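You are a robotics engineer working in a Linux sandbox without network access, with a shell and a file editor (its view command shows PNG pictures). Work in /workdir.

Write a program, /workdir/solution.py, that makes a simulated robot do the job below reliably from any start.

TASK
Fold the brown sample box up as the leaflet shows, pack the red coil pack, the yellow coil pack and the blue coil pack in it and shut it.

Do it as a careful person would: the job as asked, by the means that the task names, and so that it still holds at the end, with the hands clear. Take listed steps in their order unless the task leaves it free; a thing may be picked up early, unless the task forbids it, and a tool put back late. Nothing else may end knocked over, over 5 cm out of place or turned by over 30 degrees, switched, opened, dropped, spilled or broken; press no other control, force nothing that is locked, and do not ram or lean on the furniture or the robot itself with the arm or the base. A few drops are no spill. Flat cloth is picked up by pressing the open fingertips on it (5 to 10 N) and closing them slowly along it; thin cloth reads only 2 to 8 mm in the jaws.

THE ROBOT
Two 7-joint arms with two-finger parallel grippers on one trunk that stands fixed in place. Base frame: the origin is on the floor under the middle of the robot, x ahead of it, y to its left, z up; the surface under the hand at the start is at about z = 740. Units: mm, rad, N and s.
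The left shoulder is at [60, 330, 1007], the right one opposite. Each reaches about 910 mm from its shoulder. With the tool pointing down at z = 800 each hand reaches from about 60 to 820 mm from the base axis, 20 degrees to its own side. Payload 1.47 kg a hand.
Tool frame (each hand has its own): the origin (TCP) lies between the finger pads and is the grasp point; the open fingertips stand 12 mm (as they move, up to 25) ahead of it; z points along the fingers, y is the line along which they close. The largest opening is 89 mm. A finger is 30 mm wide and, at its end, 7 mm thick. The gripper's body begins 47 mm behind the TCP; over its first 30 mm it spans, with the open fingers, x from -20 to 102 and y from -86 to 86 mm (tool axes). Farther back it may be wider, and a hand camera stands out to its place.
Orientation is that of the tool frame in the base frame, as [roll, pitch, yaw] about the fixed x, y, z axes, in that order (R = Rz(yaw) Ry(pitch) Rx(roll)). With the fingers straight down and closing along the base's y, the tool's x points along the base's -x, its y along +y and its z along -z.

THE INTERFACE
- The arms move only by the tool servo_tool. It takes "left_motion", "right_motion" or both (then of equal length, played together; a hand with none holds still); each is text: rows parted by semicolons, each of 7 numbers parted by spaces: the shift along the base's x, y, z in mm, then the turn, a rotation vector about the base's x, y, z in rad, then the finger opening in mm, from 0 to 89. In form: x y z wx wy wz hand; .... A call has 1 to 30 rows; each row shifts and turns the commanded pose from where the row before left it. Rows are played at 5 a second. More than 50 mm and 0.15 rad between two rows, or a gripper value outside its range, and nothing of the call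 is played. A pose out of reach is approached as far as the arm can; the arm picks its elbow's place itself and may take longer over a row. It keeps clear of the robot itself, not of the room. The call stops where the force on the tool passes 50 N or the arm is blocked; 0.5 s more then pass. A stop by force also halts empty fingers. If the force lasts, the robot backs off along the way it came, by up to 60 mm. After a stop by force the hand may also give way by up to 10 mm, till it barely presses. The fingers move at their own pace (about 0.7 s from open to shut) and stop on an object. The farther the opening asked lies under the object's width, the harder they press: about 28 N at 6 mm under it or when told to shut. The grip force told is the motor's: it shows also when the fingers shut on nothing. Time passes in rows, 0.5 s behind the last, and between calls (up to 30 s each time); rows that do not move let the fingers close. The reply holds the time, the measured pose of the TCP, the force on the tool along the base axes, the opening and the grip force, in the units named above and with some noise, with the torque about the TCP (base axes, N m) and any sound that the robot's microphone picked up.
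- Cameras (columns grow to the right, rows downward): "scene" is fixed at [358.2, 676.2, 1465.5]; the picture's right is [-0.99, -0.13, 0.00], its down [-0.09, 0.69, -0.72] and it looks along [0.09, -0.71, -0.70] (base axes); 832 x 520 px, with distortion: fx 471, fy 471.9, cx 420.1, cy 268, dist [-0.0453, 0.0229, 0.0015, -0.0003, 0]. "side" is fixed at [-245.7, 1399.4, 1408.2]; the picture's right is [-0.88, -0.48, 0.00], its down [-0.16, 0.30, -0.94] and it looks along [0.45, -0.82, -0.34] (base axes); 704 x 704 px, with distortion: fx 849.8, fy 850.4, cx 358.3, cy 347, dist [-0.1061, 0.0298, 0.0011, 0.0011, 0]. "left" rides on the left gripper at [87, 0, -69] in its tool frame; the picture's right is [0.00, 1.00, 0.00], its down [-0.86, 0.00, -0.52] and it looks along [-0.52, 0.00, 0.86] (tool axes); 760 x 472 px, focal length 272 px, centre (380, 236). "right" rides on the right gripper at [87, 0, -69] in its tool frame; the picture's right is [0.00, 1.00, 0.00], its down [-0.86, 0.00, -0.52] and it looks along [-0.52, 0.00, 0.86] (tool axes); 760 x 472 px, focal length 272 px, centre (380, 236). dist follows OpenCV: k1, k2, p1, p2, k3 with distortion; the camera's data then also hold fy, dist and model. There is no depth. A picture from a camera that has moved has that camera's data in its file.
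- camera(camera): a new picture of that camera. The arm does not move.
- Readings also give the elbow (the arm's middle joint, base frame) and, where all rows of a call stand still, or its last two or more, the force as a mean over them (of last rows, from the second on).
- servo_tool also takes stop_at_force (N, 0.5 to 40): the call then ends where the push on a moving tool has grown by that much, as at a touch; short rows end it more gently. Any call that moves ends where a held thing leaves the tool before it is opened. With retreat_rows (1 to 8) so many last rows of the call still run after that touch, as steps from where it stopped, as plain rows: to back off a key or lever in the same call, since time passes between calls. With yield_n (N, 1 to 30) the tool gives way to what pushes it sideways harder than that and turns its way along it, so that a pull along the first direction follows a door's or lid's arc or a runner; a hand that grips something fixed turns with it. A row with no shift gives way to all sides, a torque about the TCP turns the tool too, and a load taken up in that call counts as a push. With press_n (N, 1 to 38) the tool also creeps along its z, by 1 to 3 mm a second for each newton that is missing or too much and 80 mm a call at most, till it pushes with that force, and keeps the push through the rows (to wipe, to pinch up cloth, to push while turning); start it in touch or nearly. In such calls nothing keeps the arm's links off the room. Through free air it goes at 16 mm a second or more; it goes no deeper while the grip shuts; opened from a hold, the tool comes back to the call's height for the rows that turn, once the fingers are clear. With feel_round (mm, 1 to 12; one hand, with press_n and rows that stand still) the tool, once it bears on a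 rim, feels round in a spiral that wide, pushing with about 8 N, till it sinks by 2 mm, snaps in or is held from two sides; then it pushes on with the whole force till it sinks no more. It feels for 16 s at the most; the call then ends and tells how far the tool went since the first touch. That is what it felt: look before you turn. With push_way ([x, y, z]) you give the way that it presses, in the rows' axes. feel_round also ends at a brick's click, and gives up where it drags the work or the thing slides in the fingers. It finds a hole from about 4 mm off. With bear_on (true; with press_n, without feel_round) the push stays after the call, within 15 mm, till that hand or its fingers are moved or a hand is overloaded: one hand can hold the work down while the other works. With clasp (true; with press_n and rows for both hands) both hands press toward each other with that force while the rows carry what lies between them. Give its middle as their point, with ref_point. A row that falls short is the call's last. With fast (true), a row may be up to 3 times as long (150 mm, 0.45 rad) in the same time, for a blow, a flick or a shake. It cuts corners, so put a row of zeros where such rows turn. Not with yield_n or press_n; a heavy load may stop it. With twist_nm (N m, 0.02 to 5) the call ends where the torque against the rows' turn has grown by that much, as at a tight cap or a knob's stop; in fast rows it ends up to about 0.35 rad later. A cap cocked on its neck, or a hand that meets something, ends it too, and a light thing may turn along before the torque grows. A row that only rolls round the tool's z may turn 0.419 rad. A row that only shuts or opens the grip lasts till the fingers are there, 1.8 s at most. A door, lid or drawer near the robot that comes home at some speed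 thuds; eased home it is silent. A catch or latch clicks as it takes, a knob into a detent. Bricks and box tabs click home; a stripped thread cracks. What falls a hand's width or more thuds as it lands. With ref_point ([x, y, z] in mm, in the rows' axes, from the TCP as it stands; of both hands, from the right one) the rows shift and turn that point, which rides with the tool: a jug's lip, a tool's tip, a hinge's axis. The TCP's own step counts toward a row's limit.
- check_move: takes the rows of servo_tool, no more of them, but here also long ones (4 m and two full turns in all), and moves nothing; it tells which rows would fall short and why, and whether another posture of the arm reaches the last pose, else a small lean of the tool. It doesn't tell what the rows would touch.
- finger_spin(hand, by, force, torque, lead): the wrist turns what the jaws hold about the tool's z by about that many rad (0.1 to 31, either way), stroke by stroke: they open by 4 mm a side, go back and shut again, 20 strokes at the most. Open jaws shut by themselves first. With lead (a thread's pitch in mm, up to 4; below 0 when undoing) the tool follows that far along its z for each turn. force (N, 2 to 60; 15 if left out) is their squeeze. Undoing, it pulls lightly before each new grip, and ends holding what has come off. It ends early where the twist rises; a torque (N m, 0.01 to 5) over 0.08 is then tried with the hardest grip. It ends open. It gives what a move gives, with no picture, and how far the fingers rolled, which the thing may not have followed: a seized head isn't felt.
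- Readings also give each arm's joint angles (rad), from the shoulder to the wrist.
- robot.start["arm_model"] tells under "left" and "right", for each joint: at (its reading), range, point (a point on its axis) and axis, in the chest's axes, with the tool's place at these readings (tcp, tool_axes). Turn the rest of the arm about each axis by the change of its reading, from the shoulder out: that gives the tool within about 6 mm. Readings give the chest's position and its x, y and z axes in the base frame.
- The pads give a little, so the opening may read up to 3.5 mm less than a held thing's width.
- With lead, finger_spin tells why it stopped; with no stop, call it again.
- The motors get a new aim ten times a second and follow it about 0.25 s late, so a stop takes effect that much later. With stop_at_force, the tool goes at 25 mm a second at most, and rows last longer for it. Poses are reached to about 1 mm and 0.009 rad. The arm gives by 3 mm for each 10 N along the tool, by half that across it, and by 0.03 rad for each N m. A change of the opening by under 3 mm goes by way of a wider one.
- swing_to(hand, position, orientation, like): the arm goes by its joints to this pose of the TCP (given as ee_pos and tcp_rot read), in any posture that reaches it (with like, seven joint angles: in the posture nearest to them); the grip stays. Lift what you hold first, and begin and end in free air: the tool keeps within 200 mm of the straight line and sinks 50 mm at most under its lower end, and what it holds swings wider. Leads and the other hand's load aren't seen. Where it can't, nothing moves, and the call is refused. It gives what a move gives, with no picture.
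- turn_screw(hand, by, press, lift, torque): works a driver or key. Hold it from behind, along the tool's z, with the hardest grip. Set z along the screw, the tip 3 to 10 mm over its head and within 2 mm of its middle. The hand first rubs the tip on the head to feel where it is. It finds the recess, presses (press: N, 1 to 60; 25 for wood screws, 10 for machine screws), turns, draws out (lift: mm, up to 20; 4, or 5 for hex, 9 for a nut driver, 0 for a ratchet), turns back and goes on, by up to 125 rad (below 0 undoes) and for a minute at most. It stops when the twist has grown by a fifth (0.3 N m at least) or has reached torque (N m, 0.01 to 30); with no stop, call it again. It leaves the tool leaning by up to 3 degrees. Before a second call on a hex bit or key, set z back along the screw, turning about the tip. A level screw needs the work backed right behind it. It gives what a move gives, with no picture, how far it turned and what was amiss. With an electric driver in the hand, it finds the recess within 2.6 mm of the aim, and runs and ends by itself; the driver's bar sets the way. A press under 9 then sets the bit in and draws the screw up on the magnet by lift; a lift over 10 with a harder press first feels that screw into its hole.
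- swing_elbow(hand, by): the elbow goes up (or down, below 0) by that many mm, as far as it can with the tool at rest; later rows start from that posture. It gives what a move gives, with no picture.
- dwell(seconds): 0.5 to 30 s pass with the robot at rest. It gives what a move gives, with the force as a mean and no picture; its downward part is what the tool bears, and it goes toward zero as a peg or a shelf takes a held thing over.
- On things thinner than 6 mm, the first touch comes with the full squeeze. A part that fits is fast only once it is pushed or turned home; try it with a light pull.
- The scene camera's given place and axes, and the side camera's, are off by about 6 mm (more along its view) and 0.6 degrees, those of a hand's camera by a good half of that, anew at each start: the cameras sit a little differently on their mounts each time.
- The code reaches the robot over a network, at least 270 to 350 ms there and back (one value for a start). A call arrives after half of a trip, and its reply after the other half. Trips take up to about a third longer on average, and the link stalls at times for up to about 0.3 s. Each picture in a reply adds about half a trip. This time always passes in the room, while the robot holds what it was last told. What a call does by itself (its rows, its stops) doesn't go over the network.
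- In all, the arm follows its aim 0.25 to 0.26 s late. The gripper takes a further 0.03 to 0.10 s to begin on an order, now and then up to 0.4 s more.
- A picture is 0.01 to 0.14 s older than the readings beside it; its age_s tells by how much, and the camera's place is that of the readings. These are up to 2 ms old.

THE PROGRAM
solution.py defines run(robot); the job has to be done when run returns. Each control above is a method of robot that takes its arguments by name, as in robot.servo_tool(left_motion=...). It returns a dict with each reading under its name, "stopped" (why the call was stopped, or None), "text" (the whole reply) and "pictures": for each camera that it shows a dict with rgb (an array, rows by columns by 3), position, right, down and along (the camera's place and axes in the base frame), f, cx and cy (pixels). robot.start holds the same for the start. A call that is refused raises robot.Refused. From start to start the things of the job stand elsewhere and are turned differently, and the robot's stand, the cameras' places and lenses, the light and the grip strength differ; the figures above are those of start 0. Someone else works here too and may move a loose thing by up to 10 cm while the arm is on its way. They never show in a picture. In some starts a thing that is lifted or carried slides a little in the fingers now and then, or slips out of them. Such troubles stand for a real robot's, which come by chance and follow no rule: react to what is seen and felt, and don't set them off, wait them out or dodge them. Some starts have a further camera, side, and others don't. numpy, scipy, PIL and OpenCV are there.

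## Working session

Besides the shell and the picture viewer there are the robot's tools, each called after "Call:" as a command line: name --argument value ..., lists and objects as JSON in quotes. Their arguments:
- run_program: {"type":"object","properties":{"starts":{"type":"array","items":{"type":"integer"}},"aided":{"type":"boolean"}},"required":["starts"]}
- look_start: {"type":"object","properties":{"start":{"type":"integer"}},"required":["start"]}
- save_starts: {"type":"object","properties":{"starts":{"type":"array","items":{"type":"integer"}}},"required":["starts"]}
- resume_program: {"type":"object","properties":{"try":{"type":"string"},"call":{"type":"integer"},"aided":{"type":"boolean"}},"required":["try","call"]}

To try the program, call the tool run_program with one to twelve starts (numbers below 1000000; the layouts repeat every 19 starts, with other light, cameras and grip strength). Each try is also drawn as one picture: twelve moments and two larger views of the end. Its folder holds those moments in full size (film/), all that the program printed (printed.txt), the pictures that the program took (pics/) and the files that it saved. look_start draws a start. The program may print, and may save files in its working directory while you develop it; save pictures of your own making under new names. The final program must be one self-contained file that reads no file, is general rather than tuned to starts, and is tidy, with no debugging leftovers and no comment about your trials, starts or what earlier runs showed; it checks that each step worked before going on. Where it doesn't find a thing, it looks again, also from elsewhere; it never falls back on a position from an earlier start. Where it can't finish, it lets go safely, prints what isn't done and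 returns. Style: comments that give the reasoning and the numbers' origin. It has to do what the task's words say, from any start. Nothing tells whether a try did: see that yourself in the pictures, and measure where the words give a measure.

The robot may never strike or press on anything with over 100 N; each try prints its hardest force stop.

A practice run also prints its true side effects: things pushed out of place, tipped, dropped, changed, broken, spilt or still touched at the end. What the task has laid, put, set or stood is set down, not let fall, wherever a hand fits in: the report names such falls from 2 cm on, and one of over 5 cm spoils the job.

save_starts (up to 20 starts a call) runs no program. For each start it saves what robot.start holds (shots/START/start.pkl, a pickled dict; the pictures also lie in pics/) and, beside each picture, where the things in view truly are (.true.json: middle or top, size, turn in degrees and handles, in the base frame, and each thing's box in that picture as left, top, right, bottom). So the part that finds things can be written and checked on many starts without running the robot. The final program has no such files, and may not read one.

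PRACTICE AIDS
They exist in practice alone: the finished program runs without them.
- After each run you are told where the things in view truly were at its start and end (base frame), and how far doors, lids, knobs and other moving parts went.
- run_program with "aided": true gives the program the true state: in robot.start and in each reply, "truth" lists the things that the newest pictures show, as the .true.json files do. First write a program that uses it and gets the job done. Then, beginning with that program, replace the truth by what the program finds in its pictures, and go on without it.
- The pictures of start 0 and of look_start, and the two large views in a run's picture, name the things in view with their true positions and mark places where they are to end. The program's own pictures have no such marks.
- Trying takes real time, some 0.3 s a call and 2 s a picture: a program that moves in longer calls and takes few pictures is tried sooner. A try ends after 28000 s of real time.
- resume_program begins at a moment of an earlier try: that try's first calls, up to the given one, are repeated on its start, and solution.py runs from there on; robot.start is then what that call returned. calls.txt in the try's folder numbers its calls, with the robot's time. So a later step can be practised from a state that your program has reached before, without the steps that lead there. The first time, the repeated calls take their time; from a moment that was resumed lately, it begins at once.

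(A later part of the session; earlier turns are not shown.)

```bash
cd /workdir && cat src/10_box.py src/20_vision.py
```

```text
"""Fold the sample box as its leaflet shows, pack the three coil packs in it and shut it.

The leaflet's steps: 2 sides up, 3 front ears in, 4 front wall up, 5 inner wall rolled over
until its tabs are in their slots, 6 back ears in, 7 back wall up, 8 wings and flap of the lid
folded, 9 lid shut with wings and flap inside.

The box is followed with a model of its hinged panels, whose outline is fitted to the edges
between brown card and green table in the pictures. Units are mm, degrees, N and s.
"""
import cv2
import numpy as np
from scipy.optimize import least_squares
from scipy.spatial.transform import Rotation

X, Y, Z = np.eye(3)
HANDS = ('left', 'right')
TABLE = 740.0


class Failed(Exception):
    """A step could not be done; the text says why."""


def turn(axis, degrees):
    """Rotation matrix about a unit axis."""
    return cv2.Rodrigues(np.radians(degrees) * np.asarray(axis, float))[0]


def cos(degrees):
    return np.cos(np.radians(degrees))


def sin(degrees):
    return np.sin(np.radians(degrees))


# ---------------------------------------------------------------------------------------------
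# The box. Its frame has the origin on the table under the middle of the floor, u toward the
# right side and v toward the lid. All sizes are measured on the flat blank.

CARD = 3.0                                    # thickness; the creases turn about its middle
SIDE_U, WING_U, EAR_V = 86.5, 82.2, 88.1
FRONT_V, TOP_V, INNER_V, INNER_END, TAB_END = -91.6, -139.6, -146.5, -192.1, -195.1
BACK_V, LID_V, FLAP_V, FLAP_END = 91.7, 139.1, 312.1, 350.6
SIDE_END, WING_END, FRONT_EAR_END, BACK_EAR_END = 134.0, 121.4, -148.0, 142.3
SIGN = {'left': -1, 'right': 1}


def panel_table():
    """name: (parent, point on the crease, direction away from the crease, convex outline)."""
    def across(half):
        return half + [(-u, v) for u, v in half[::-1]]

    # Floor and back wall both turn about the back crease, so that either may lie on the table.
    panels = {
        'floor': (None, (0, BACK_V), -Y, across([(SIDE_U, FRONT_V), (SIDE_U, BACK_V)])),
        'front wall': ('floor', (0, FRONT_V), -Y, across([(87, FRONT_V), (87, TOP_V)])),
        'wall top': ('front wall', (0, TOP_V), -Y, across([(87, TOP_V), (87, INNER_V)])),
        'inner wall': ('wall top', (0, INNER_V), -Y, across([(83, INNER_V), (80.5, INNER_END)])),
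        'back wall': (None, (0, BACK_V), Y, across([(86, BACK_V), (86, LID_V)])),
        'lid': ('back wall', (0, LID_V), Y, across([(WING_U, LID_V), (WING_U, FLAP_V)])),
        'flap': ('lid', (0, FLAP_V), Y, across([(76, FLAP_V), (65, FLAP_END)])),
    }
    for side, s in SIGN.items():
        outlines = {
            'side': [(SIDE_U, -EAR_V), (SIDE_END, -EAR_V), (SIDE_END, EAR_V), (SIDE_U, EAR_V)],
            'front ear': [(89, -EAR_V), (132, -EAR_V), (132, -127.5), (122, FRONT_EAR_END),
                          (89, FRONT_EAR_END)],
            'back ear': [(89, EAR_V), (132, EAR_V), (132, 122), (122, BACK_EAR_END),
                         (89, BACK_EAR_END)],
            'wing': [(WING_U, 145), (90, 148), (100, 155), (110, 168), (WING_END, 188),
                     (WING_END, 289), (WING_U, 303.5)],
            'tab': [(30, INNER_END), (63, INNER_END), (63, TAB_END), (30, TAB_END)],
        }
        creases = {
            'side': ('floor', (s * SIDE_U, 0), s * X),
            'front ear': (side + ' side', (0, -EAR_V), -Y),
            'back ear': (side + ' side', (0, EAR_V), Y),
            'wing': ('lid', (s * WING_U, 0), s * X),
            'tab': ('inner wall', (0, INNER_END), -Y),
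        }
        for part, outline in outlines.items():
            panels[side + ' ' + part] = (*creases[part], [(s * u, v) for u, v in outline])
    return panels


PANELS = panel_table()
CORNERS = [np.array([(u, v, z) for z in (0, CARD) for u, v in panel[3]], float)
           for panel in PANELS.values()]
PLACE = ('x', 'y', 'yaw')


def panel_frames(state):
    """For each panel, the rotation and shift from the flat blank's coordinates to the base's.

    A state holds the box's place, its creases' angles, the cameras' errors and the table's map."""
    frames = {None: (turn(Z, state['yaw']), np.array([state['x'], state['y'], TABLE]))}
    for name, (parent, (u, v), out, _) in PANELS.items():
        R, t = frames[parent]
        crease = np.array([u, v, CARD / 2])
        fold = turn((out[1], -out[0], 0), state[name])
        frames[name] = (R @ fold, t + R @ (crease - fold @ crease))
    return frames


def box_corners(state):
    """The corners of all panels in the base frame, one array a panel."""
    frames = panel_frames(state)
    return [corners @ frames[name][0].T + frames[name][1] for name, corners in zip(PANELS, CORNERS)]


# ---------------------------------------------------------------------------------------------
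# Seeing. Shapes are compared as shadows: what they hide of the table, seen from the camera.

CELL = 3.0                                    # mm a cell, in maps of the table
MAP_X, MAP_Y = np.arange(0, 1050, CELL), np.arange(-750, 900, CELL)
MAP_POINTS = np.stack(np.broadcast_arrays(MAP_X[None], MAP_Y[:, None], TABLE), -1)
# A camera's errors: turn (degrees) and shift (mm) on its mount, with the spreads that the robot's
# description gives; how far edges seem to swell (pixels); and its arm's offset in x and y (mm).
CAMERA_SPREAD = {'scene': np.array([0.6] * 3 + [6.0] * 3 + [0.7, 0.1, 0.1]),
                 **{hand: np.array([0.35] * 3 + [3.5] * 3 + [0.7, 1.0, 1.0]) for hand in HANDS}}


def is_table(rgb):
    r, g, b = np.moveaxis(rgb, -1, 0)
    return (g - r > 0.25 * (g + r) + 4) & (b < 1.4 * g)


def is_card(rgb):
    r, g, b = np.moveaxis(rgb, -1, 0)
    return (r > 0.95 * g) & (r < 2 * g) & (r - b > 0.12 * (r + b) + 7)


def cells(points):
    """Column and row in a map of the table."""
    return (points[..., :2] - (MAP_X[0], MAP_Y[0])) / CELL


def read_map(values, points):
    column, row = np.moveaxis(np.round(cells(points)).astype(int), -1, 0)
    return values[np.clip(row, 0, len(MAP_Y) - 1), np.clip(column, 0, len(MAP_X) - 1)]


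def painted(shapes):
    """A map that is 1 within any of these convex sets of points."""
    mask = np.zeros(MAP_POINTS.shape[:2], np.uint8)
    for points in shapes:
        hull = cv2.convexHull(np.round(cells(points) * 16).astype(np.int32))
        cv2.fillConvexPoly(mask, hull, 1, shift=4)
    return mask


class View:
    """One picture and the camera that took it."""

    def __init__(self, camera, picture):
        self.camera = camera
        self.rgb = cv2.GaussianBlur(np.asarray(picture['rgb'], np.float32), (0, 0), 0.6)
        if camera in HANDS:
            self.rgb[int(0.86 * len(self.rgb)):] = 0          # the gripper's own body
        self.position = np.array(picture['position'], float)
        self.axes = np.array([picture[key] for key in ('right', 'down', 'along')], float)
        self.focal = np.array([picture['f'], picture.get('fy', picture['f'])])
        self.centre = np.array([picture['cx'], picture['cy']])
        self.dist = np.array(picture.get('dist', np.zeros(5)), float)

    def mounted(self, state):
        """The camera's true place and axes."""
        error = state[self.camera]
        return (self.position + error[3:6] @ self.axes + (*error[7:], 0),
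                cv2.Rodrigues(np.radians(error[:3]))[0] @ self.axes)

    def pixels(self, state, points):
        position, axes = self.mounted(state)
        p = (points - position) @ axes.T
        depth = np.maximum(p[..., 2], 1.0)
        x, y = np.clip(p[..., 0] / depth, -3, 3), np.clip(p[..., 1] / depth, -3, 3)
        k1, k2, p1, p2, k3 = self.dist
        r2 = x * x + y * y
        radial = 1 + r2 * (k1 + r2 * (k2 + r2 * k3))
        bent = np.stack([x * radial + 2 * p1 * x * y + p2 * (r2 + 2 * x * x),
                         y * radial + 2 * p2 * x * y + p1 * (r2 + 2 * y * y)], -1)
        return np.where(p[..., 2:] > 1, bent * self.focal + self.centre, -1e4)

    def colours(self, pixels):
        """Colours at a 2-D array of pixels; black, which is no class, outside the picture."""
        return cv2.remap(self.rgb, pixels.astype(np.float32), None, cv2.INTER_LINEAR)

    def shadow(self, state, points):
        position, _ = self.mounted(state)
        height = position[2] - TABLE
        drop = np.maximum(position[2] - points[..., 2:], 0.1 * height)
        flat = position + (points - position) * height / drop
        flat[..., 2] = TABLE
        return flat

    def on_table(self, state, pixels):
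        """The points of the table that lie behind these pixels."""
        position, axes = self.mounted(state)
        rays = cv2.undistortPoints(((pixels - self.centre) / self.focal)[:, None], np.eye(3), self.dist)
        rays = np.c_[rays[:, 0], np.ones(len(pixels))] @ axes
        return position + rays * (position[2] - TABLE) / np.maximum(-rays[:, 2:], 0.05)

    def table_map(self, state):
        """The picture as if painted on the table."""
        return self.colours(self.pixels(state, MAP_POINTS))


def silhouette(state, view):
    """Points along the box's outline against the table: their panels, their places on the flat
    blank, and their pixels with the outward direction there."""
    rims, parts = [], []
    for k, corners in enumerate(box_corners(state)):
        flat = view.shadow(state, corners)
        first = cv2.convexHull(flat[:, :2].astype(np.float32), returnPoints=False)[:, 0]
        second = np.roll(first, -1)
        along = flat[second] - flat[first]
        along /= np.linalg.norm(along, axis=1, keepdims=True) + 1e-9
        outward = np.cross(along, Z)
        rims.append((outward, (outward * flat[first]).sum(1)))
        for i, j, a, n in zip(first, second, along, outward):
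            count = int(np.linalg.norm(corners[j] - corners[i]) / 4)
            if count:
                share = (np.arange(count)[:, None] + 0.5) / count
                parts.append((np.full(count, k),
                              CORNERS[k][i] + share * (CORNERS[k][j] - CORNERS[k][i]),
                              corners[i] + share * (corners[j] - corners[i]),
                              np.tile(a, (count, 1)), np.tile(n, (count, 1))))
    panel, local, points, along, outward = map(np.concatenate, zip(*parts))
    flat = view.shadow(state, points)
    # Only edges with 4 mm of table beside them count, which leaves out creases and slits.
    probes = flat + outward * np.array([0.2, 2.0, 4.0])[:, None, None]
    free = ~np.any([(probes @ normals.T < offsets).all(-1) for normals, offsets in rims], (0, 1))
    free &= read_map(state['table'], probes[-1]) > 0
    pixel = view.pixels(state, flat)
    tangent = view.pixels(state, flat + along) - pixel
    normal = tangent[:, ::-1] * (1, -1) / (np.linalg.norm(tangent, axis=1, keepdims=True) + 1e-9)
    normal *= np.sign(((view.pixels(state, flat + outward) - pixel) * normal).sum(1))[:, None]
    free &= ((pixel > 4) & (pixel < np.array(view.rgb.shape[1::-1]) - 5)).all(1)
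    return panel[free], local[free], pixel[free], normal[free]


def edge_marks(state, view, reach):
    """The silhouette's points for which card meets table within `reach` pixels, and where."""
    panel, local, pixel, normal = silhouette(state, view)
    if not len(panel):
        return panel, local, pixel, normal
    steps = np.arange(-reach - 3, reach + 3.1, 0.5)
    rgb = view.colours(pixel[:, None] + steps[:, None] * normal[:, None])
    green = rgb[..., 1] - rgb[..., 0]
    slope = green[:, 2:] - green[:, :-2]
    middle = slope[:, 5:-5]
    peak = (middle >= slope[:, 4:-6]) & (middle >= slope[:, 6:-4])
    strength = middle * (peak & is_card(rgb[:, :-12]) & is_table(rgb[:, 12:]))
    strength = strength / (1 + np.abs(steps[6:-6]) / reach)
    rows, best = np.arange(len(panel)), strength.argmax(1)
    a, b, c = (slope[rows, best + 5 + d] for d in (-1, 0, 1))
    offset = steps[best + 6] + 0.25 * (c - a) / np.maximum(2 * b - a - c, 1e-3)
    found = strength[rows, best] > 3
    return panel[found], local[found], (pixel + offset[:, None] * normal)[found], normal[found]


def misses(state, views, marks):
    """How many pixels the model's outline lies outside each marked edge."""
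    frames = panel_frames(state)
    R, t = (np.array([frames[name][i] for name in PANELS]) for i in (0, 1))
    result = []
    for view, (panel, local, pixel, normal) in zip(views, marks):
        points = np.einsum('nij,nj->ni', R[panel], local) + t[panel]
        result.append(((view.pixels(state, points) - pixel) * normal).sum(1) + state[view.camera][6])
    return np.concatenate(result)


def fit(state, views, spreads, reaches=(10, 5, 2.5)):
    """Fit the entries named in `spreads`, each tied to its old value by that much."""
    old = np.hstack([state[key] for key in spreads])
    scale = np.hstack(list(spreads.values()))
    ends = np.cumsum([np.size(spread) for spread in spreads.values()])

    def changed(p):
        parts = np.split(old + p * scale, ends[:-1])
        return {**state, **{key: v if len(v) > 1 else v[0] for key, v in zip(spreads, parts)}}

    p = np.zeros(len(old))
    for reach in reaches:
        marks = [edge_marks(changed(p), view, reach) for view in views]
        for _ in range(3):
            miss = misses(changed(p), views, marks)
            slopes = np.array([misses(changed(p + d), views, marks) - miss
                               for d in np.eye(len(p)) * 0.01]) / 0.01
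            # Cauchy weights, so that an edge of something else counts for little.
            weighted = slopes / (1 + (miss / (0.25 * reach)) ** 2)
            p -= np.linalg.solve(weighted @ slopes.T + np.eye(len(p)), weighted @ miss + p)
    return changed(p)


def agreement(state, views, panels=PANELS):
    """Counts of outline points of these panels that the pictures confirm and contradict."""
    chosen = [k for k, name in enumerate(PANELS) if name in panels]
    confirmed = contradicted = 0
    for view in views:
        panel, _, pixel, normal = silhouette(state, view)
        own = np.isin(panel, chosen)
        if own.any():
            rgb = view.colours(pixel[own, None] + np.array([[-2.5], [2.5]]) * normal[own, None])
            card, table = is_card(rgb), is_table(rgb)
            confirmed += (card[:, 0] & table[:, 1]).sum()
            contradicted += (table[:, 0] | card[:, 1]).sum()
    return int(confirmed), int(contradicted)


def evidence(state, view):
    """A map that speaks for the box where it is positive and against it where negative.

    Table that shows rules the box out, while other things than the box may be brown."""
    rgb = view.table_map(state)
    return ((0.5 * is_card(rgb) - is_table(rgb)) * state['table']).astype(np.float32)


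def shade(state, view):
    return painted([view.shadow(state, corners) for corners in box_corners(state)])


def scan(state, views, choices):
    """Of these sets of angles, the one that suits the pictures best; the old one if none is better."""
    maps = [evidence(state, view) for view in views]

    def score(choice):
        return (sum((shade({**state, **choice}, view) * m).sum() for view, m in zip(views, maps))
                - 0.1 * sum(abs(angle - state[name]) for name, angle in choice.items()))

    return {**state, **max([{}, *choices], key=score)}


def search(state, views, yaws, radius):
    """The place within `radius` where the box as it is folded suits the pictures best."""
    maps = [evidence(state, view) for view in views]
    shifts = np.arange(-int(radius / CELL), int(radius / CELL) + 1)
    best, found = -np.inf, state
    for yaw in yaws:
        score = 0
        for view, m in zip(views, maps):
            # Card must lie just inside the outline and table just outside it.
            inside = shade({**state, 'yaw': yaw}, view)
            band = np.ones((9, 9), np.uint8)
            pattern = 2.0 * inside - cv2.dilate(inside, band) - cv2.erode(inside, band)
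            left, top, width, height = cv2.boundingRect(cv2.dilate(inside, band))
            around = np.pad(m, shifts[-1])[top:top + height + 2 * shifts[-1],
                                           left:left + width + 2 * shifts[-1]]
            pattern = pattern[top:top + height, left:left + width].astype(np.float32)
            score = score + cv2.matchTemplate(around, pattern, cv2.TM_CCORR)
        row, column = np.unravel_index(score.argmax(), score.shape)
        if score[row, column] > best:
            best = score[row, column]
            found = {**state, 'yaw': yaw, 'x': state['x'] + shifts[column] * CELL,
                     'y': state['y'] + shifts[row] * CELL}
    return found


def first_guess():
    """A flat blank in the middle of an endless table, and cameras as they are given."""
    return {'x': 450.0, 'y': 100.0, 'yaw': 0.0, **dict.fromkeys(PANELS, 0.0),
            **{camera: np.zeros(9) for camera in CAMERA_SPREAD},
            'table': np.ones(MAP_POINTS.shape[:2], np.uint8)}


def room_map(free):
    """The distance to the nearest place that is not free; below zero within such places."""
    free = free.astype(np.uint8)
    return CELL * (cv2.distanceTransform(free, cv2.DIST_L2, 3)
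                   - cv2.distanceTransform(1 - free, cv2.DIST_L2, 3))


PACK_LENGTH, PACK_WIDTH, PACK_HEIGHT = 110.0, 34.0, 22.0
BOARD = 6.0                                   # thickness of the board that the packs lie on
PACK_COLOURS = {
    'red': lambda r, g, b: (r > 1.9 * g + 8) & (g < 1.5 * b + 8),
    'yellow': lambda r, g, b: (b < 0.5 * g - 5) & (g > 0.7 * r) & (g < 1.1 * r),
    'blue': lambda r, g, b: (b > 1.45 * g + 4) & (b > 1.7 * r),
}


def find_pack(state, view, colour):
    """The pack of this colour, or None. Its colour runs all round its white label, so the
    coloured pixels' convex hull is its shadow; a block is fitted to that."""
    mask = PACK_COLOURS[colour](*np.moveaxis(view.rgb, -1, 0)).astype(np.uint8)
    mask = cv2.morphologyEx(mask, cv2.MORPH_OPEN, np.ones((2, 2), np.uint8))
    if len(rows) < 30:
        return None
    points = view.on_table(state, np.c_[columns, rows] - 0.5)
    label = cv2.connectedComponents(mask)[1][rows, columns] * read_map(state['table'], points)
    sizes = np.bincount(label, minlength=2)
    sizes[0] = 0
    if sizes.max() < 30:
        return None
    near = np.linalg.norm(points - points[label == sizes.argmax()].mean(0), axis=1) < PACK_LENGTH
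    points = points[near & (sizes[label] > 0.01 * sizes.max())]
    angles = np.arange(0, 360, 10)
    ways = np.array([cos(angles), sin(angles), 0 * angles])
    extent = (points @ ways).max(0)

    def misfit(p, width, height):
        block = np.array([(a * PACK_LENGTH / 2, b * width / 2, TABLE + BOARD / 2 + c * height)
                          for a in (-1, 1) for b in (-1, 1) for c in (0, 1)])
        block = block @ turn(Z, p[2]).T + (p[0], p[1], 0)
        return (view.shadow(state, block) @ ways).max(0) - extent

    across = angles[np.argmin(extent + np.roll(extent, len(angles) // 2))]
    start = [*points.mean(0)[:2], across + 90]
    flat, on_edge = (least_squares(misfit, start, loss='soft_l1', args=size)
                     for size in ((PACK_WIDTH, PACK_HEIGHT), (PACK_HEIGHT, PACK_WIDTH)))
    result, width = (on_edge, PACK_HEIGHT) if on_edge.cost < 0.5 * flat.cost else (flat, PACK_WIDTH)
    # What shows round the pack tells whether it lies on the table, in the box or on the board.
    rim = points[(points @ ways).argmax(0)] + 4 * ways.T
    around = view.colours(view.pixels(state, rim)[None])
    base = 0.0 if is_table(around).mean() > 0.7 else CARD if is_card(around).mean() > 0.5 else BOARD
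    return {'middle': np.r_[result.x[:2], TABLE], 'yaw': result.x[2], 'base': base, 'width': width,
            'misfit': np.sqrt(np.mean(result.fun ** 2))}
```

```bash
cd /workdir && cat src/30_arms.py src/40_plan.py
```

```text
# ---------------------------------------------------------------------------------------------
# Moving. A pose is (x, y, z of the TCP, yaw, lean toward x, lean toward y, opening): the yaw is
# the side that the hand's camera is on, and the lean is the wrist's away from the vertical.

OPEN = 89.0
SHOULDER = {'left': np.array([60.0, 330.0]), 'right': np.array([60.0, -330.0])}


def tips_ahead(opening):
    """The fingers swing on 55 mm links: their tips are 12 mm ahead of the TCP open, 25 mm shut."""
    return np.sqrt(55.0 ** 2 - (opening / 2 - 9.0) ** 2) - 30.0


def tool_axes(attitude):
    yaw, lean_x, lean_y = attitude
    return turn((-lean_y, lean_x, 0), 1) @ turn(Z, yaw) @ np.diag([1.0, -1.0, -1.0])


def bearing(hand, point):
    """The direction from a shoulder to a point; the wrist turns 178 degrees either way from it."""
    x, y = point[:2] - SHOULDER[hand]
    return np.degrees(np.arctan2(y, x))


class Arms:
    """Moves both hands through poses, and keeps their newest readings and the clicks heard."""

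    def __init__(self, robot):
        self.robot, self.reading, self.clicks, self.aim = robot, robot.start, 0, {}
        self.offset = dict.fromkeys(HANDS, np.zeros(3))     # of each arm's readings from the truth
        for hand in HANDS:
            wrist = -SIGN[hand] * np.degrees(self.reading[hand + '_joint angles'][6])
            yaw = bearing(hand, self.tcp(hand)) + wrist
            self.aim[hand] = np.array([0, 0, 0, yaw, 0, 0, OPEN])
            self.sync(hand)

    def tcp(self, hand):
        return self.reading[hand + '_ee_pos'] + self.offset[hand]

    def axes(self, hand):
        return Rotation.from_euler('xyz', self.reading[hand + '_tcp_rot']).as_matrix()

    def force(self, hand):
        return np.array(self.reading[hand + '_contact_force'], float)

    def opening(self, hand):
        return float(self.reading[hand + '_opening'])

    def sync(self, hand):
        """Take the measured pose as the one that the next rows start from."""
        axes, old = self.axes(hand), self.aim[hand]
        lean = -axes[:2, 2] * np.degrees(1 / np.sinc(np.arccos(np.clip(-axes[2, 2], -1, 1)) / np.pi))
        x = turn((lean[1], -lean[0], 0), 1) @ axes[:, 0]
        yaw = old[3] + (np.degrees(np.arctan2(x[1], x[0])) - old[3] + 180) % 360 - 180
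        self.aim[hand] = np.r_[self.tcp(hand), yaw, lean, old[6]]

    def note(self, reply):
        self.reading = reply
        heard = [line for line in reply['text'].splitlines() if line.startswith('heard')]
        self.clicks += ''.join(heard).count('click')

    def wait(self, seconds):
        self.note(self.robot.dwell(seconds=seconds))

    def move(self, step=40.0, settle=0, carry=False, **named):
        """Move through the poses given as left= and right=, by at most `step` mm a row, and then
        stand for `settle` rows. Other arguments go to servo_tool. Tells whether it was stopped."""
        ways = {hand: np.atleast_2d(named.pop(hand)) for hand in HANDS if hand in named}
        track = {hand: [self.aim[hand]] for hand in ways}
        for i in range(max(map(len, ways.values()))):
            goals = {hand: way[min(i, len(way) - 1)] for hand, way in ways.items()}
            changes = [goals[hand] - track[hand][-1] for hand in ways]
            count = int(max(max(np.linalg.norm(d[:3]) / step, (abs(d[3]) + np.hypot(*d[4:6])) / 7.5)
                            for d in changes) + 0.999) or 1
            for hand, change in zip(ways, changes):
                track[hand] += [goals[hand] - np.r_[change[:6], 0] * (1 - j / count)
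                                for j in range(1, count + 1)]
        track = {hand: poses + poses[-1:] * settle for hand, poses in track.items()}
        done, total = 0, len(next(iter(track.values()))) - 1
        while done < total:
            chunk = {hand: poses[done:done + 31] for hand, poses in track.items()}
            self.note(self.robot.servo_tool(
                **{hand + '_motion': self.rows(poses) for hand, poses in chunk.items()}, **named))
            text, stopped = self.reading['text'], self.reading['stopped']
            for hand in ways:
                self.aim[hand] = chunk[hand][-1]
                if stopped or 'press_n' in named or 'out of reach' in text:
                    self.sync(hand)
            if stopped and 'held thing left' in text and not carry and not named:
                # Card that springs away from between the fingers is no loss: go on.
                row = done + int(text.split('stopped in row ')[1].split()[0])
                return self.move(step=45, **{h: track[h][min(row, total):] for h in ways})
            if stopped and 'passed its limit' in text:
                raise Failed('the hand ran against something')
            if stopped:
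                return True
            done += 30
        return False

    @staticmethod
    def rows(poses):
        rows = []
        for a, b in zip(poses, poses[1:]):
            twist = Rotation.from_matrix(tool_axes(b[3:6]) @ tool_axes(a[3:6]).T).as_rotvec()
            rows.append(' '.join('%.5f' % value for value in np.r_[b[:3] - a[:3], twist, b[6]]))
        return ';'.join(rows)

    def place(self, step=40.0, **ways):
        """Move through free air, then take out what is left of the servo's error."""
        self.move(step=step, settle=2, **ways)
        goals = {hand: np.atleast_2d(way)[-1] for hand, way in ways.items()}
        for _ in range(2):
            for hand in goals:
                self.sync(hand)
            if self.off(goals) < 0.5:
                return
            self.move(step=10, settle=2, **goals)
        if self.off(goals) > 4:
            raise Failed('the hand cannot reach its place')

    def off(self, goals):
        return max(np.linalg.norm(self.tcp(hand) - goal[:3]) for hand, goal in goals.items())

    def shifted(self, hand, by=(0, 0, 0), opening=None):
        aim = self.aim[hand]
        return np.r_[aim[:3] + by, aim[3:6], aim[6] if opening is None else opening]

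    def grip(self, hand, opening):
        self.move(settle=3, **{hand: self.shifted(hand, opening=opening)})


# ---------------------------------------------------------------------------------------------
# Planning where the blank is folded and how it gets there.

# What the blank and the fingers round its edges cover. The side toward the leaflet has room for
# the knuckles too, which stand 60 mm farther out than a pad.
WORK_OUTLINE = [(-90, -222), (110, -222), (195, -150), (195, 150), (175, 310), (110, 378),
                (-90, 378), (-150, 310), (-150, -150)]
WORK_AREA = np.array([(u, v, 0) for u in range(-150, 196, 15) for v in range(-222, 379, 15)
                      if cv2.pointPolygonTest(np.int32(WORK_OUTLINE), (u, v), False) >= 0])
# Straight stretches of the blank's two ends, where a finger can bear on it: (u, v).
CLASP_SPOTS = {'left': [(0, FLAP_END), (-45, FLAP_END), (45, FLAP_END)],
               'right': [(u, INNER_END) for u in (0, -20, 20, -72, 72)]
                        + [(-105, FRONT_EAR_END), (105, FRONT_EAR_END)]}


def placed(points, place):
    """Points of the box's frame in the base frame, with the box at (x, y, yaw)."""
    return np.asarray(points, float) @ turn(Z, place[2]).T + (place[0], place[1], TABLE)


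def patch(u, v, half_width, start, end):
    """A grid of points beyond the blank's end at (u, v)."""
    return [(u + a, v + np.sign(v) * b, 0) for a in np.linspace(-half_width, half_width, 5)
            for b in np.linspace(start, end, 6)]


def reach_to_spare(place):
    """The right hand's farthest job is the right side; pointing down it reaches 700 mm."""
    return 695 - np.linalg.norm(placed((94, -35, 0), place)[:2] - SHOULDER['right'])


def is_workable(place, room):
    return (read_map(room, placed(WORK_AREA, place)).min() >= 0 and reach_to_spare(place) >= -5
            and 320 <= place[0] <= 490 and place[1] >= 0 and abs(place[2]) <= 9)


def work_place(room):
    """The place with room all round that is nearest to where both hands work at ease."""
    def cost(place):
        tight = max(0, 15 - read_map(room, placed(WORK_AREA, place)).min())
        return (20 * tight + 20 * max(0, -reach_to_spare(place)) + 5 * abs(place[2])
                + np.hypot(place[0] - 400, place[1] - 130))

    return np.array(min(((x, y, yaw) for x in range(330, 481, 6) for y in range(40, 281, 8)
                         for yaw in (0, -3, 3, -6, 6)), key=cost), float)


def clasp_spot(hand, place, room):
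    """The spot with the most room for the finger, and then for the hand above it."""
    def merit(spot):
        finger, hand_above = (read_map(room, placed(patch(*spot, *size), place)).min()
                              for size in ((8, 6, 38), (40, 6, 100)))
        return 10 * min(finger, 15) + np.clip(hand_above, -20, 20) - 0.05 * abs(spot[0])

    return max(CLASP_SPOTS[hand], key=merit)


def drag_path(start, goal, spots, room, room_for_card):
    """Places from start to goal, bowed out as far as it takes to keep off other things."""
    share = np.linspace(0, 1, 13)[1:, None]
    card = np.concatenate([np.linspace(c, np.roll(c, 1, 0), 4).reshape(-1, 3) for c in CORNERS])
    fingers = sum((patch(*spot, 8, 0, 32) for spot in spots), [])

    def path(bow):
        return start + share * (goal - start) + np.sin(np.pi * share) * (*bow, 0)

    def cost(bow):
        gaps = [read_map(space, placed(points, place)).min() for place in path(bow)
                for space, points in ((room_for_card, card), (room, fingers))]
        return (np.maximum(0, 20 - np.array(gaps)) ** 2).sum() + np.hypot(*bow)

    return path(min(((x, y) for x in range(-60, 61, 20) for y in range(-60, 61, 20)), key=cost))
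```

```bash
cd /workdir && sed -n 1,400p src/50_job.py
```

```text
# ---------------------------------------------------------------------------------------------
# The job. Points and attitudes are in the box's frame, and points are those of the fingertips.

BACK_CREASE = np.array([0, BACK_V, CARD / 2])
WALL_V = -88.0                                # middle of the rolled front wall, which is 10 thick
WALL_TOP = 51.0
STOPS = {'front wall': 90, 'back wall': 90, 'lid': 92}     # where these meet the tray
DOWN = (0, 0, 0)
PARK = {'left': (0, 400, 280), 'right': (0, -360, 280)}
# Where a hand's camera sees the part that it works on against the table: tips and attitude.
SEE_SIDES = (0, -90, 115), (-90, 0, 0)
SEE_FRONT = (0, -130, 150), DOWN
SEE_BACK = (0, 110, 150), (90, 0, 0)
SEE_WINGS = (0, 300, 130), (90, 0, 0)
SEE_FLAP = (40, 310, 150), DOWN
SEE_LID = {'left': (0, 290, 200), 'right': (0, -150, 170)}
# For the first look round: yaw, height, and how far along y from the blank each hand is.
SURVEY_STATIONS = [(-90, 260, 230, -130), (-90, 110, 200, -100), (0, 110, 300, 0),
                   (0, 160, 230, -130), (90, 110, 330, 30), (90, 220, 230, -130)]
# Packs lie side by side along v. This pitch leaves room for a finger between them, and for the
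# wings between them and the sides.
PACK_PLACES = {'red': 47.0, 'yellow': 0.0, 'blue': -47.0}
PACK_V = 5.0


def finger_toward(yaw, out):
    """Which finger, +1 or -1 along the tool's y, is on this side of the hand."""
    return 1 if tool_axes((yaw, 0, 0))[:, 1] @ out > 0 else -1


def on_panel(crease, out, radius, angle):
    """A point on the outer face of a panel that stands at this angle."""
    return (crease + out * (radius * cos(angle) + CARD / 2 * sin(angle))
            + Z * (radius * sin(angle) + CARD / 2 * (1 - cos(angle))))


def on_inner_wall(angle, radius):
    """A point on the outer face of the inner wall, rolled by this angle from upright over the
    standing front wall. The crease on the front wall gives first, the other one after it."""
    def way(a):
        return np.array([0, sin(a), cos(a)])

    top = min(max(angle - 13, 0.6 * angle), 88)
    return (0, -90.4, 49.7) + 7 * way(top) + radius * way(angle) + CARD / 2 * way(angle - 90)


def on_lid(back_wall, lid, radius, off):
    """A point `off` outside the lid's middle plane, at these angles of the two creases."""
    def way(a):
        return np.array([0, cos(a), sin(a)])

    return (BACK_CREASE + (LID_V - BACK_V) * way(back_wall) + radius * way(back_wall + lid)
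            + off * way(back_wall + lid - 90))


class Job:
    def __init__(self, robot):
        self.robot, self.arms, self.box = robot, Arms(robot), first_guess()
        self.holding = None                   # the hand that presses the box down, and where
        self.carrying = False
        self.room = self.room_for_card = None

    # ----- the box's frame

    @property
    def place(self):
        return np.array([self.box[key] for key in PLACE])

    def way(self, direction):
        return turn(Z, self.box['yaw']) @ np.asarray(direction, float)

    def local(self, point):
        return turn(Z, -self.box['yaw']) @ (point - placed((0, 0, 0), self.place))

    def pose(self, tip, attitude, opening, finger=0, place=None):
        """The pose that puts the tips' middle, or the pad's end of one finger, on this point."""
        place = self.place if place is None else place
        attitude = np.r_[attitude[0] + place[2], turn(Z, place[2])[:2, :2] @ attitude[1:]]
        ahead = tool_axes(attitude) @ (0, finger * opening / 2, tips_ahead(opening))
        return np.r_[placed(tip, place) - ahead, attitude, opening]

    def tip(self, hand, finger=0):
        opening = np.clip(self.arms.opening(hand), 0, OPEN)
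        ahead = self.arms.axes(hand) @ (0, finger * opening / 2, tips_ahead(opening))
        return self.local(self.arms.tcp(hand) + ahead)

    def risen(self, hand, height):
        """The hand's pose with the tips at this height at least."""
        return self.arms.shifted(hand, Z * max(0, height - self.tip(hand)[2]))

    # ----- looking

    def view(self, camera):
        return View(camera, self.robot.camera(camera=camera)['pictures'][camera])

    def look(self, cameras, creases=()):
        """Measure where the box is and these creases' angles; more cameras help if need be."""
        views = []
        for batch in (cameras, [camera for camera in CAMERA_SPREAD if camera not in cameras]):
            # The camera of a hand that holds the card down is too low to see an outline.
            views += [self.view(camera) for camera in batch if camera not in (self.holding or ())]
            guesses = [self.box]
            if not self.holding or batch is not cameras:
                guesses.append(search(self.box, views, self.box['yaw'] + np.arange(-48, 49, 4), 150))
            fits = [self.settle(guess, views, creases) for guess in guesses]
            counts = [agreement(box, views) for box in fits]
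            best = int(np.argmax([confirmed - contradicted for confirmed, contradicted in counts]))
            if counts[best][0] > max(50, 2 * counts[best][1]):
                self.box = fits[best]
                return views
        raise Failed('the box is not to be seen in the shape that it should have')

    @staticmethod
    def settle(box, views, creases):
        spreads = {'x': 10, 'y': 10, 'yaw': 3}
        box = fit(box, views, spreads, (12, 6))
        if 'lid' in creases:
            box = scan(box, views, [{'back wall': a, 'lid': b}
                                    for a in range(40, 91, 10) for b in range(0, 91, 10)])
        for name in creases:
            angles = np.arange(-60 if 'ear' in name else 0, STOPS.get(name, 120) + 1, 5.0)
            box = scan(box, views, [{name: a} for a in angles])
        box = fit(box, views, {**spreads, **dict.fromkeys(creases, 8)}, (10, 5, 2.5))
        return {**box, **{name: min(box[name], stop) for name, stop in STOPS.items()}}

    def inspect(self, hand, viewpoint, *creases):
        pose = self.pose(*viewpoint, self.arms.aim[hand][6])
        self.arms.move(settle=2, **{hand: [self.risen(hand, viewpoint[0][2] - 25), pose]})
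        self.arms.sync(hand)
        self.look([hand], creases)

    def approach(self, ways, cameras, creases=()):
        """Go to poses near the box and look from there; go anew if it has been moved meanwhile."""
        for _ in range(4):
            before = placed(WORK_AREA, self.place)
            self.arms.move(settle=2, **ways())
            self.look(cameras, creases)
            if np.abs(placed(WORK_AREA, self.place) - before).max() < 12:
                return
        raise Failed('the box does not stay in its place')

    def survey(self):
        """Find the blank, the cameras' errors and the free part of the table.

        Turning a hand turns its camera's error with it, while the blank stays; so pictures
        at three yaws and several heights tell the two apart."""
        all_yaws = np.arange(-180, 180, 4.0)
        views = [View(camera, picture) for camera, picture in self.robot.start['pictures'].items()
                 if camera in CAMERA_SPREAD]
        self.box = search(first_guess(), views, all_yaws, 400)
        middle = (400, np.clip(self.box['y'], 0, 250), 0)     # x = 400 is short of the leaflet
        views = []
        for yaw, height, *spots in SURVEY_STATIONS:
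            self.arms.move(settle=3, **{hand: self.pose((0, v, height), (yaw, 0, 0), OPEN, place=middle)
                                        for hand, v in zip(HANDS, spots)})
            views += [self.view(hand) for hand in HANDS]
        views.append(self.view('scene'))
        box = search(first_guess(), views[6:8] + views[-1:], all_yaws, 400)
        box = fit(box, views, {'x': 20, 'y': 20, 'yaw': 5, **CAMERA_SPREAD}, (16, 8, 4, 2.5, 2.5))
        green = np.any([is_table(view.table_map(box)) for view in views], 0).astype(np.uint8)
        solid_green = cv2.morphologyEx(green, cv2.MORPH_OPEN, np.ones((7, 7), np.uint8))
        box['table'] = table = painted([MAP_POINTS[solid_green > 0]])
        counts = np.array([agreement(box, [view]) for view in views])
        if counts[:, 0].sum() < 600 or (counts[:, 1] > 0.5 * counts[:, 0] + 20).any():
            raise Failed('the pictures do not agree on where the blank lies')
        self.box = box
        for hand in HANDS:
            self.arms.offset[hand] = np.r_[box[hand][7:], 0]
            self.arms.sync(hand)
        blank = cv2.dilate(painted(box_corners(box)), np.ones((5, 5), np.uint8))
        free = cv2.morphologyEx(green | blank, cv2.MORPH_CLOSE, np.ones((3, 3), np.uint8))
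        self.room = room_map(free & table)
        # The card may hang over the table's edge, where a finger would find no ground.
        self.room_for_card = room_map(free | cv2.dilate(1 - table, np.ones((7, 7), np.uint8)))

    # ----- holding

    def hold(self, hand, v, attitude, cameras, lead_in=()):
        """Press the flat card down with shut fingers, leaning away from the other hand. Friction
        under 32 N stands the 14 N with which the other hand pushes at an edge."""
        if self.holding == (hand, v):
            return
        self.unhold()
        for point in lead_in:
            self.arms.move(**{hand: self.pose(point, attitude, 0)})
        self.approach(lambda: {hand: self.pose((0, v, 80), attitude, 0)}, cameras)
        self.arms.move(settle=1, **{hand: self.pose((0, v, 45), attitude, 0)})
        touched = self.arms.move(step=4, stop_at_force=4, **{hand: self.pose((0, v, -3), attitude, 0)})
        if not touched or self.tip(hand)[2] > 16:
            raise Failed('the holding hand does not find the flat card')
        press = dict(press_n=32, push_way=[0, 0, -1], bear_on=True)
        self.arms.move(settle=4, **{hand: self.arms.shifted(hand)}, **press)
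        # The leaning hand pushes sideways too; giving way by its own compliance takes that out.
        relief = 0.3 * self.arms.force(hand) * (1, 1, 0)
        self.arms.move(step=2, settle=2, **{hand: self.arms.shifted(hand, relief)}, **press)
        self.holding = hand, v

    def unhold(self):
        if self.holding:
            hand, self.holding = self.holding[0], None
            self.arms.move(step=12, settle=1, **{hand: self.arms.shifted(hand, 30 * Z)})
            self.arms.sync(hand)
            self.arms.move(**{hand: self.risen(hand, 80)})

    def hold_floor(self, v):
        if self.holding != ('left', v):
            self.arms.move(right=[self.risen('right', 110), self.pose(*SEE_SIDES, OPEN)])
            self.hold('left', v, (90, 0, 28), ['right', 'left'])

    def on_wall(self, tilt, opening, height=20):
        """Astride the front wall, with the tray tipped about the back crease."""
        tip = BACK_CREASE + turn(X, -tilt) @ ((0, WALL_V, height) - BACK_CREASE)
        return self.pose(tip, (0, 0, tilt), opening)

    def pinch_wall(self, hand, creases=()):
        self.approach(lambda: {hand: self.on_wall(self.box['floor'], 40, 130)}, HANDS, creases)
        tilt = self.box['floor']
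        self.arms.place(**{hand: self.on_wall(tilt, 40, WALL_TOP + 10)})
        if self.arms.move(step=5, stop_at_force=6, **{hand: self.on_wall(tilt, 40)}):
            raise Failed('the fingers come down on the front wall')
        self.arms.move(settle=3, **{hand: self.on_wall(tilt, 0)})
        if not 6 < self.arms.opening(hand) < 15:
            raise Failed('the front wall is not between the fingers')

    def release_wall(self, hand, tilt=0):
        self.arms.move(settle=3, **{hand: self.on_wall(tilt, 40)})
        self.arms.move(step=25, **{hand: self.on_wall(tilt, 40, 110)})

    def park(self, hand):
        self.arms.move(**{hand: [self.risen(hand, 200), self.pose(PARK[hand], DOWN, 40)]})

    def let_go(self):
        """Set down what is carried, let go of the box and take both hands away from it."""
        if self.carrying:
            self.carrying = False
            self.arms.move(step=5, stop_at_force=5,
                           right=self.arms.shifted('right', -Z * (self.tip('right')[2] - 12)))
        for hand in HANDS:
            opening = self.arms.opening(hand)
            if opening > self.arms.aim[hand][6] + 3:
                self.arms.grip(hand, min(opening + 12, OPEN))
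            if not self.holding or self.holding[0] != hand:
                back = self.arms.shifted(hand, -60 * self.arms.axes(hand)[:, 2])
                self.arms.move(step=15, settle=2, **{hand: back})
                self.arms.sync(hand)
        self.unhold()
        for hand in HANDS:
            self.park(hand)

    # ----- bringing the blank to where both hands reach all of it

    def drag_blank(self):
        """Clasp the blank's two ends between the shut fingers of both hands and slide it."""
        for _ in range(3):
            if is_workable(self.place, self.room):
                return
            goal = work_place(self.room)
            if np.abs((goal - self.place) * (1, 1, 3)).max() < 6:
                return

            def beside(hand, gap, height, place=None):
                u, v = spots[hand]
                # A finger is 31 mm wide, and bears on the edge with its narrow side.
                return self.pose((u, v + np.sign(v) * (15.5 + gap), height),
                                 (90 * np.sign(v), 0, 0), 0, place=place)

            def hover():
                spots.update({hand: clasp_spot(hand, self.place, self.room) for hand in HANDS})
                return {hand: beside(hand, 6, 70) for hand in HANDS}

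            spots = {}
            self.approach(hover, HANDS)
            self.arms.place(**{hand: beside(hand, 6, 35) for hand in HANDS})
            if self.arms.move(step=5, stop_at_force=6, **{h: beside(h, 6, 0.5) for h in HANDS}):
                if max(self.tip(hand)[2] for hand in HANDS) > 2:
                    raise Failed('a finger comes down on something beside the blank')
            gap = 0.0
            for _ in range(6):
                self.arms.move(step=3, settle=3, **{h: beside(h, gap, 0.2) for h in HANDS})
                squeeze = (self.arms.force('left') - self.arms.force('right')) @ self.way(Y) / 2
                if squeeze > 4.5:
                    break
                gap -= 0.7
            else:
                raise Failed('the blank is not between the fingers')
            path = drag_path(self.place, goal, spots.values(), self.room, self.room_for_card)
            self.arms.move(step=12, settle=2, **{
                hand: [beside(hand, gap, 0.2, place) for place in path] for hand in HANDS})
            self.box.update(zip(PLACE, goal))
            self.arms.move(step=5, **{hand: beside(hand, 6, 2) for hand in HANDS})
            self.arms.move(settle=2, **{hand: beside(hand, 6, 150) for hand in HANDS})
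            self.look(HANDS)

    # ----- folding

    def pluck(self, hand, crease, out, length, yaw, press):
        """Lift a flat panel's edge by friction: the pad stands on the table, presses on the edge
        toward the crease and rises. From 43 degrees the panel springs back to about 16."""
        finger, attitude = finger_toward(yaw, out), (yaw, *(3 * out[:2]))
        inward = [float(c) for c in self.way(-out)]

        def beside(gap, height):
            return self.pose(crease + out * (length + gap) + Z * height, attitude, OPEN, finger)

        def arc(angle):
            return self.way(length * (out * (cos(angle) - 1) + Z * sin(angle)))

        self.arms.move(**{hand: beside(5, 90)})
        self.arms.place(**{hand: beside(5, 12)})
        self.arms.move(step=3, settle=2, **{hand: beside(5, -0.6)})
        if self.tip(hand, finger)[2] < 1.6:
            self.arms.move(settle=3, press_n=5, push_way=inward, **{hand: beside(1, -0.6)})
            tip = self.tip(hand, finger)
            if tip[2] < 1.8 and abs((tip - crease) @ out - length) < 4:
                first = np.degrees(10 / length)
                self.arms.move(step=1.7, press_n=press, push_way=inward,
                               **{hand: self.arms.shifted(hand, arc(first))})
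                if -self.arms.force(hand) @ inward > press / 2:
                    first = np.degrees(self.tip(hand, finger)[2] / length)
                    angles = np.linspace(first, 45, 12 if length < 60 else 20)[1:]
                    self.arms.move(press_n=press, push_way=inward, **{
                        hand: [self.arms.shifted(hand, arc(a) - arc(first)) for a in angles]})
        self.arms.move(step=15, settle=2, **{hand: beside(14, max(12, self.tip(hand, finger)[2]))})
        self.arms.sync(hand)

    def raise_edge(self, hand, name, crease, out, length, yaw, viewpoint, press=14, enough=12):
        """Pluck at a panel until it stays up far enough for a pad to get behind it."""
        for _ in range(5):
            if self.box[name] >= enough:
                return
            self.pluck(hand, crease, out, length, yaw, press)
            self.inspect(hand, viewpoint, name)
        if self.box[name] < enough:
            raise Failed('the %s does not come up from the table' % name)

    def overbend(self, hand, crease, out, length, yaw, upto, seconds, opening=OPEN):
        """Push a raised panel over to `upto` and keep it there. A crease then springs back to
        about 0.63 of what it was bent beyond 11 degrees. Ends with the pad outside the panel."""
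        finger, radius = finger_toward(yaw, out), length - 10.5

        def pad(point, lean, opening):
            return self.pose(point, (yaw, *(lean * out[:2])), opening, finger)

        self.arms.move(**{hand: pad(crease + out * (length + 10) + Z * 90, 3, OPEN)})
        self.arms.place(**{hand: pad(crease + out * (length + 10) + Z * 3, 3, OPEN)})
        # The panel's edge rides on the pad, 10 mm above its end, until the panel is upright.
        up = [pad(crease + out * (length * cos(a) + CARD / 2) + Z * max(3, length * sin(a) - 10.5),
                  3 * (a < 35), np.interp(a, (30, 90), (OPEN, opening)))
              for a in (16, 30, 42, 55, 70, 90)]
        over = [pad(on_panel(crease, out, radius, a), 0, opening) for a in np.linspace(90, upto, 9)[1:]]
        self.arms.move(step=8, settle=1, **{hand: up + over})
        self.arms.wait(seconds)
        self.arms.move(step=20, **{hand: over[-2::-2] + [pad(crease + out * 20 + Z * radius, 0, opening)]})

    def fold_sides(self):
        self.hold_floor(25)
        length = SIDE_END - SIDE_U
        for side in ('right', 'left'):
            name, out = side + ' side', SIGN[side] * X
            ears = side + ' front ear', side + ' back ear'
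            self.inspect('right', SEE_SIDES, name)
            self.raise_edge('right', name, SIDE_U * out - 35 * Y, out, length, -90, SEE_SIDES)
            for _ in range(3):
                if 76 <= self.box[name] <= 91:
                    break
                # The ears stop the side at 150 degrees, where they meet the flat walls.
                crease = SIDE_U * out - 68 * Y
                self.overbend('right', crease, out, length, -90, 165, 7)
                # A side that leans inward jams its ear; the other finger stands it up again.
                self.arms.move(step=20, right=[
                    self.pose(crease + out * u + Z * z, (-90, 0, 0), 50, -finger_toward(-90, out))
                    for u, z in ((-25, 25), (-25, 25), (-6, 25), (1.5, 25), (1.5, 25), (-15, 25))])
                self.box.update({name: 82.0, **dict.fromkeys(ears, -20.0)})
                self.inspect('right', SEE_SIDES, name, ears[0])
                self.box[ears[1]] = self.box[ears[0]]         # both were pushed back alike
            if not 76 <= self.box[name] <= 91:
                raise Failed('the %s does not stay up' % name)

    def fold_ears(self, hand, end, viewpoint):
        """Sweep each ear in with one finger and pinch it flat on its side, which the other finger
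        backs. From there it springs back to a right angle."""
        along, yaw = (-1, -90) if end == 'front' else (1, 90)
        # Places of the sweeping pad, as (u, v, opening), round the crease at (86.5, 88).
        sweep = [(125, 130, 0), (95, 132, 25), (70, 126, 50), (52, 112, 65), (46, 95, 65),
                 (48, 80, 60), (52, 66, 50)]
        pinch = [(52, 64, 37), (63, 62, 26), *[(74, 62, 14.5)] * 4, (63, 62, 26), (52, 66, 37),
                 (48, 85, 41), (48, 112, 41)]
        for side in ('right', 'left'):
            name, s = '%s %s ear' % (side, end), SIGN[side]

            def pad(u, v, opening, z=14):
                return self.pose((s * u, along * v, z), (yaw, 0, 0), opening, finger_toward(yaw, -s * X))

            for _ in range(3):
                if self.box[name] > 65:
                    break
                self.arms.move(**{hand: pad(150, 126, 0, 90)})
                self.arms.place(**{hand: pad(150, 126, 0)})
                for places in (sweep, pinch):
                    self.arms.move(step=8, **{hand: [pad(*place) for place in places]})
```

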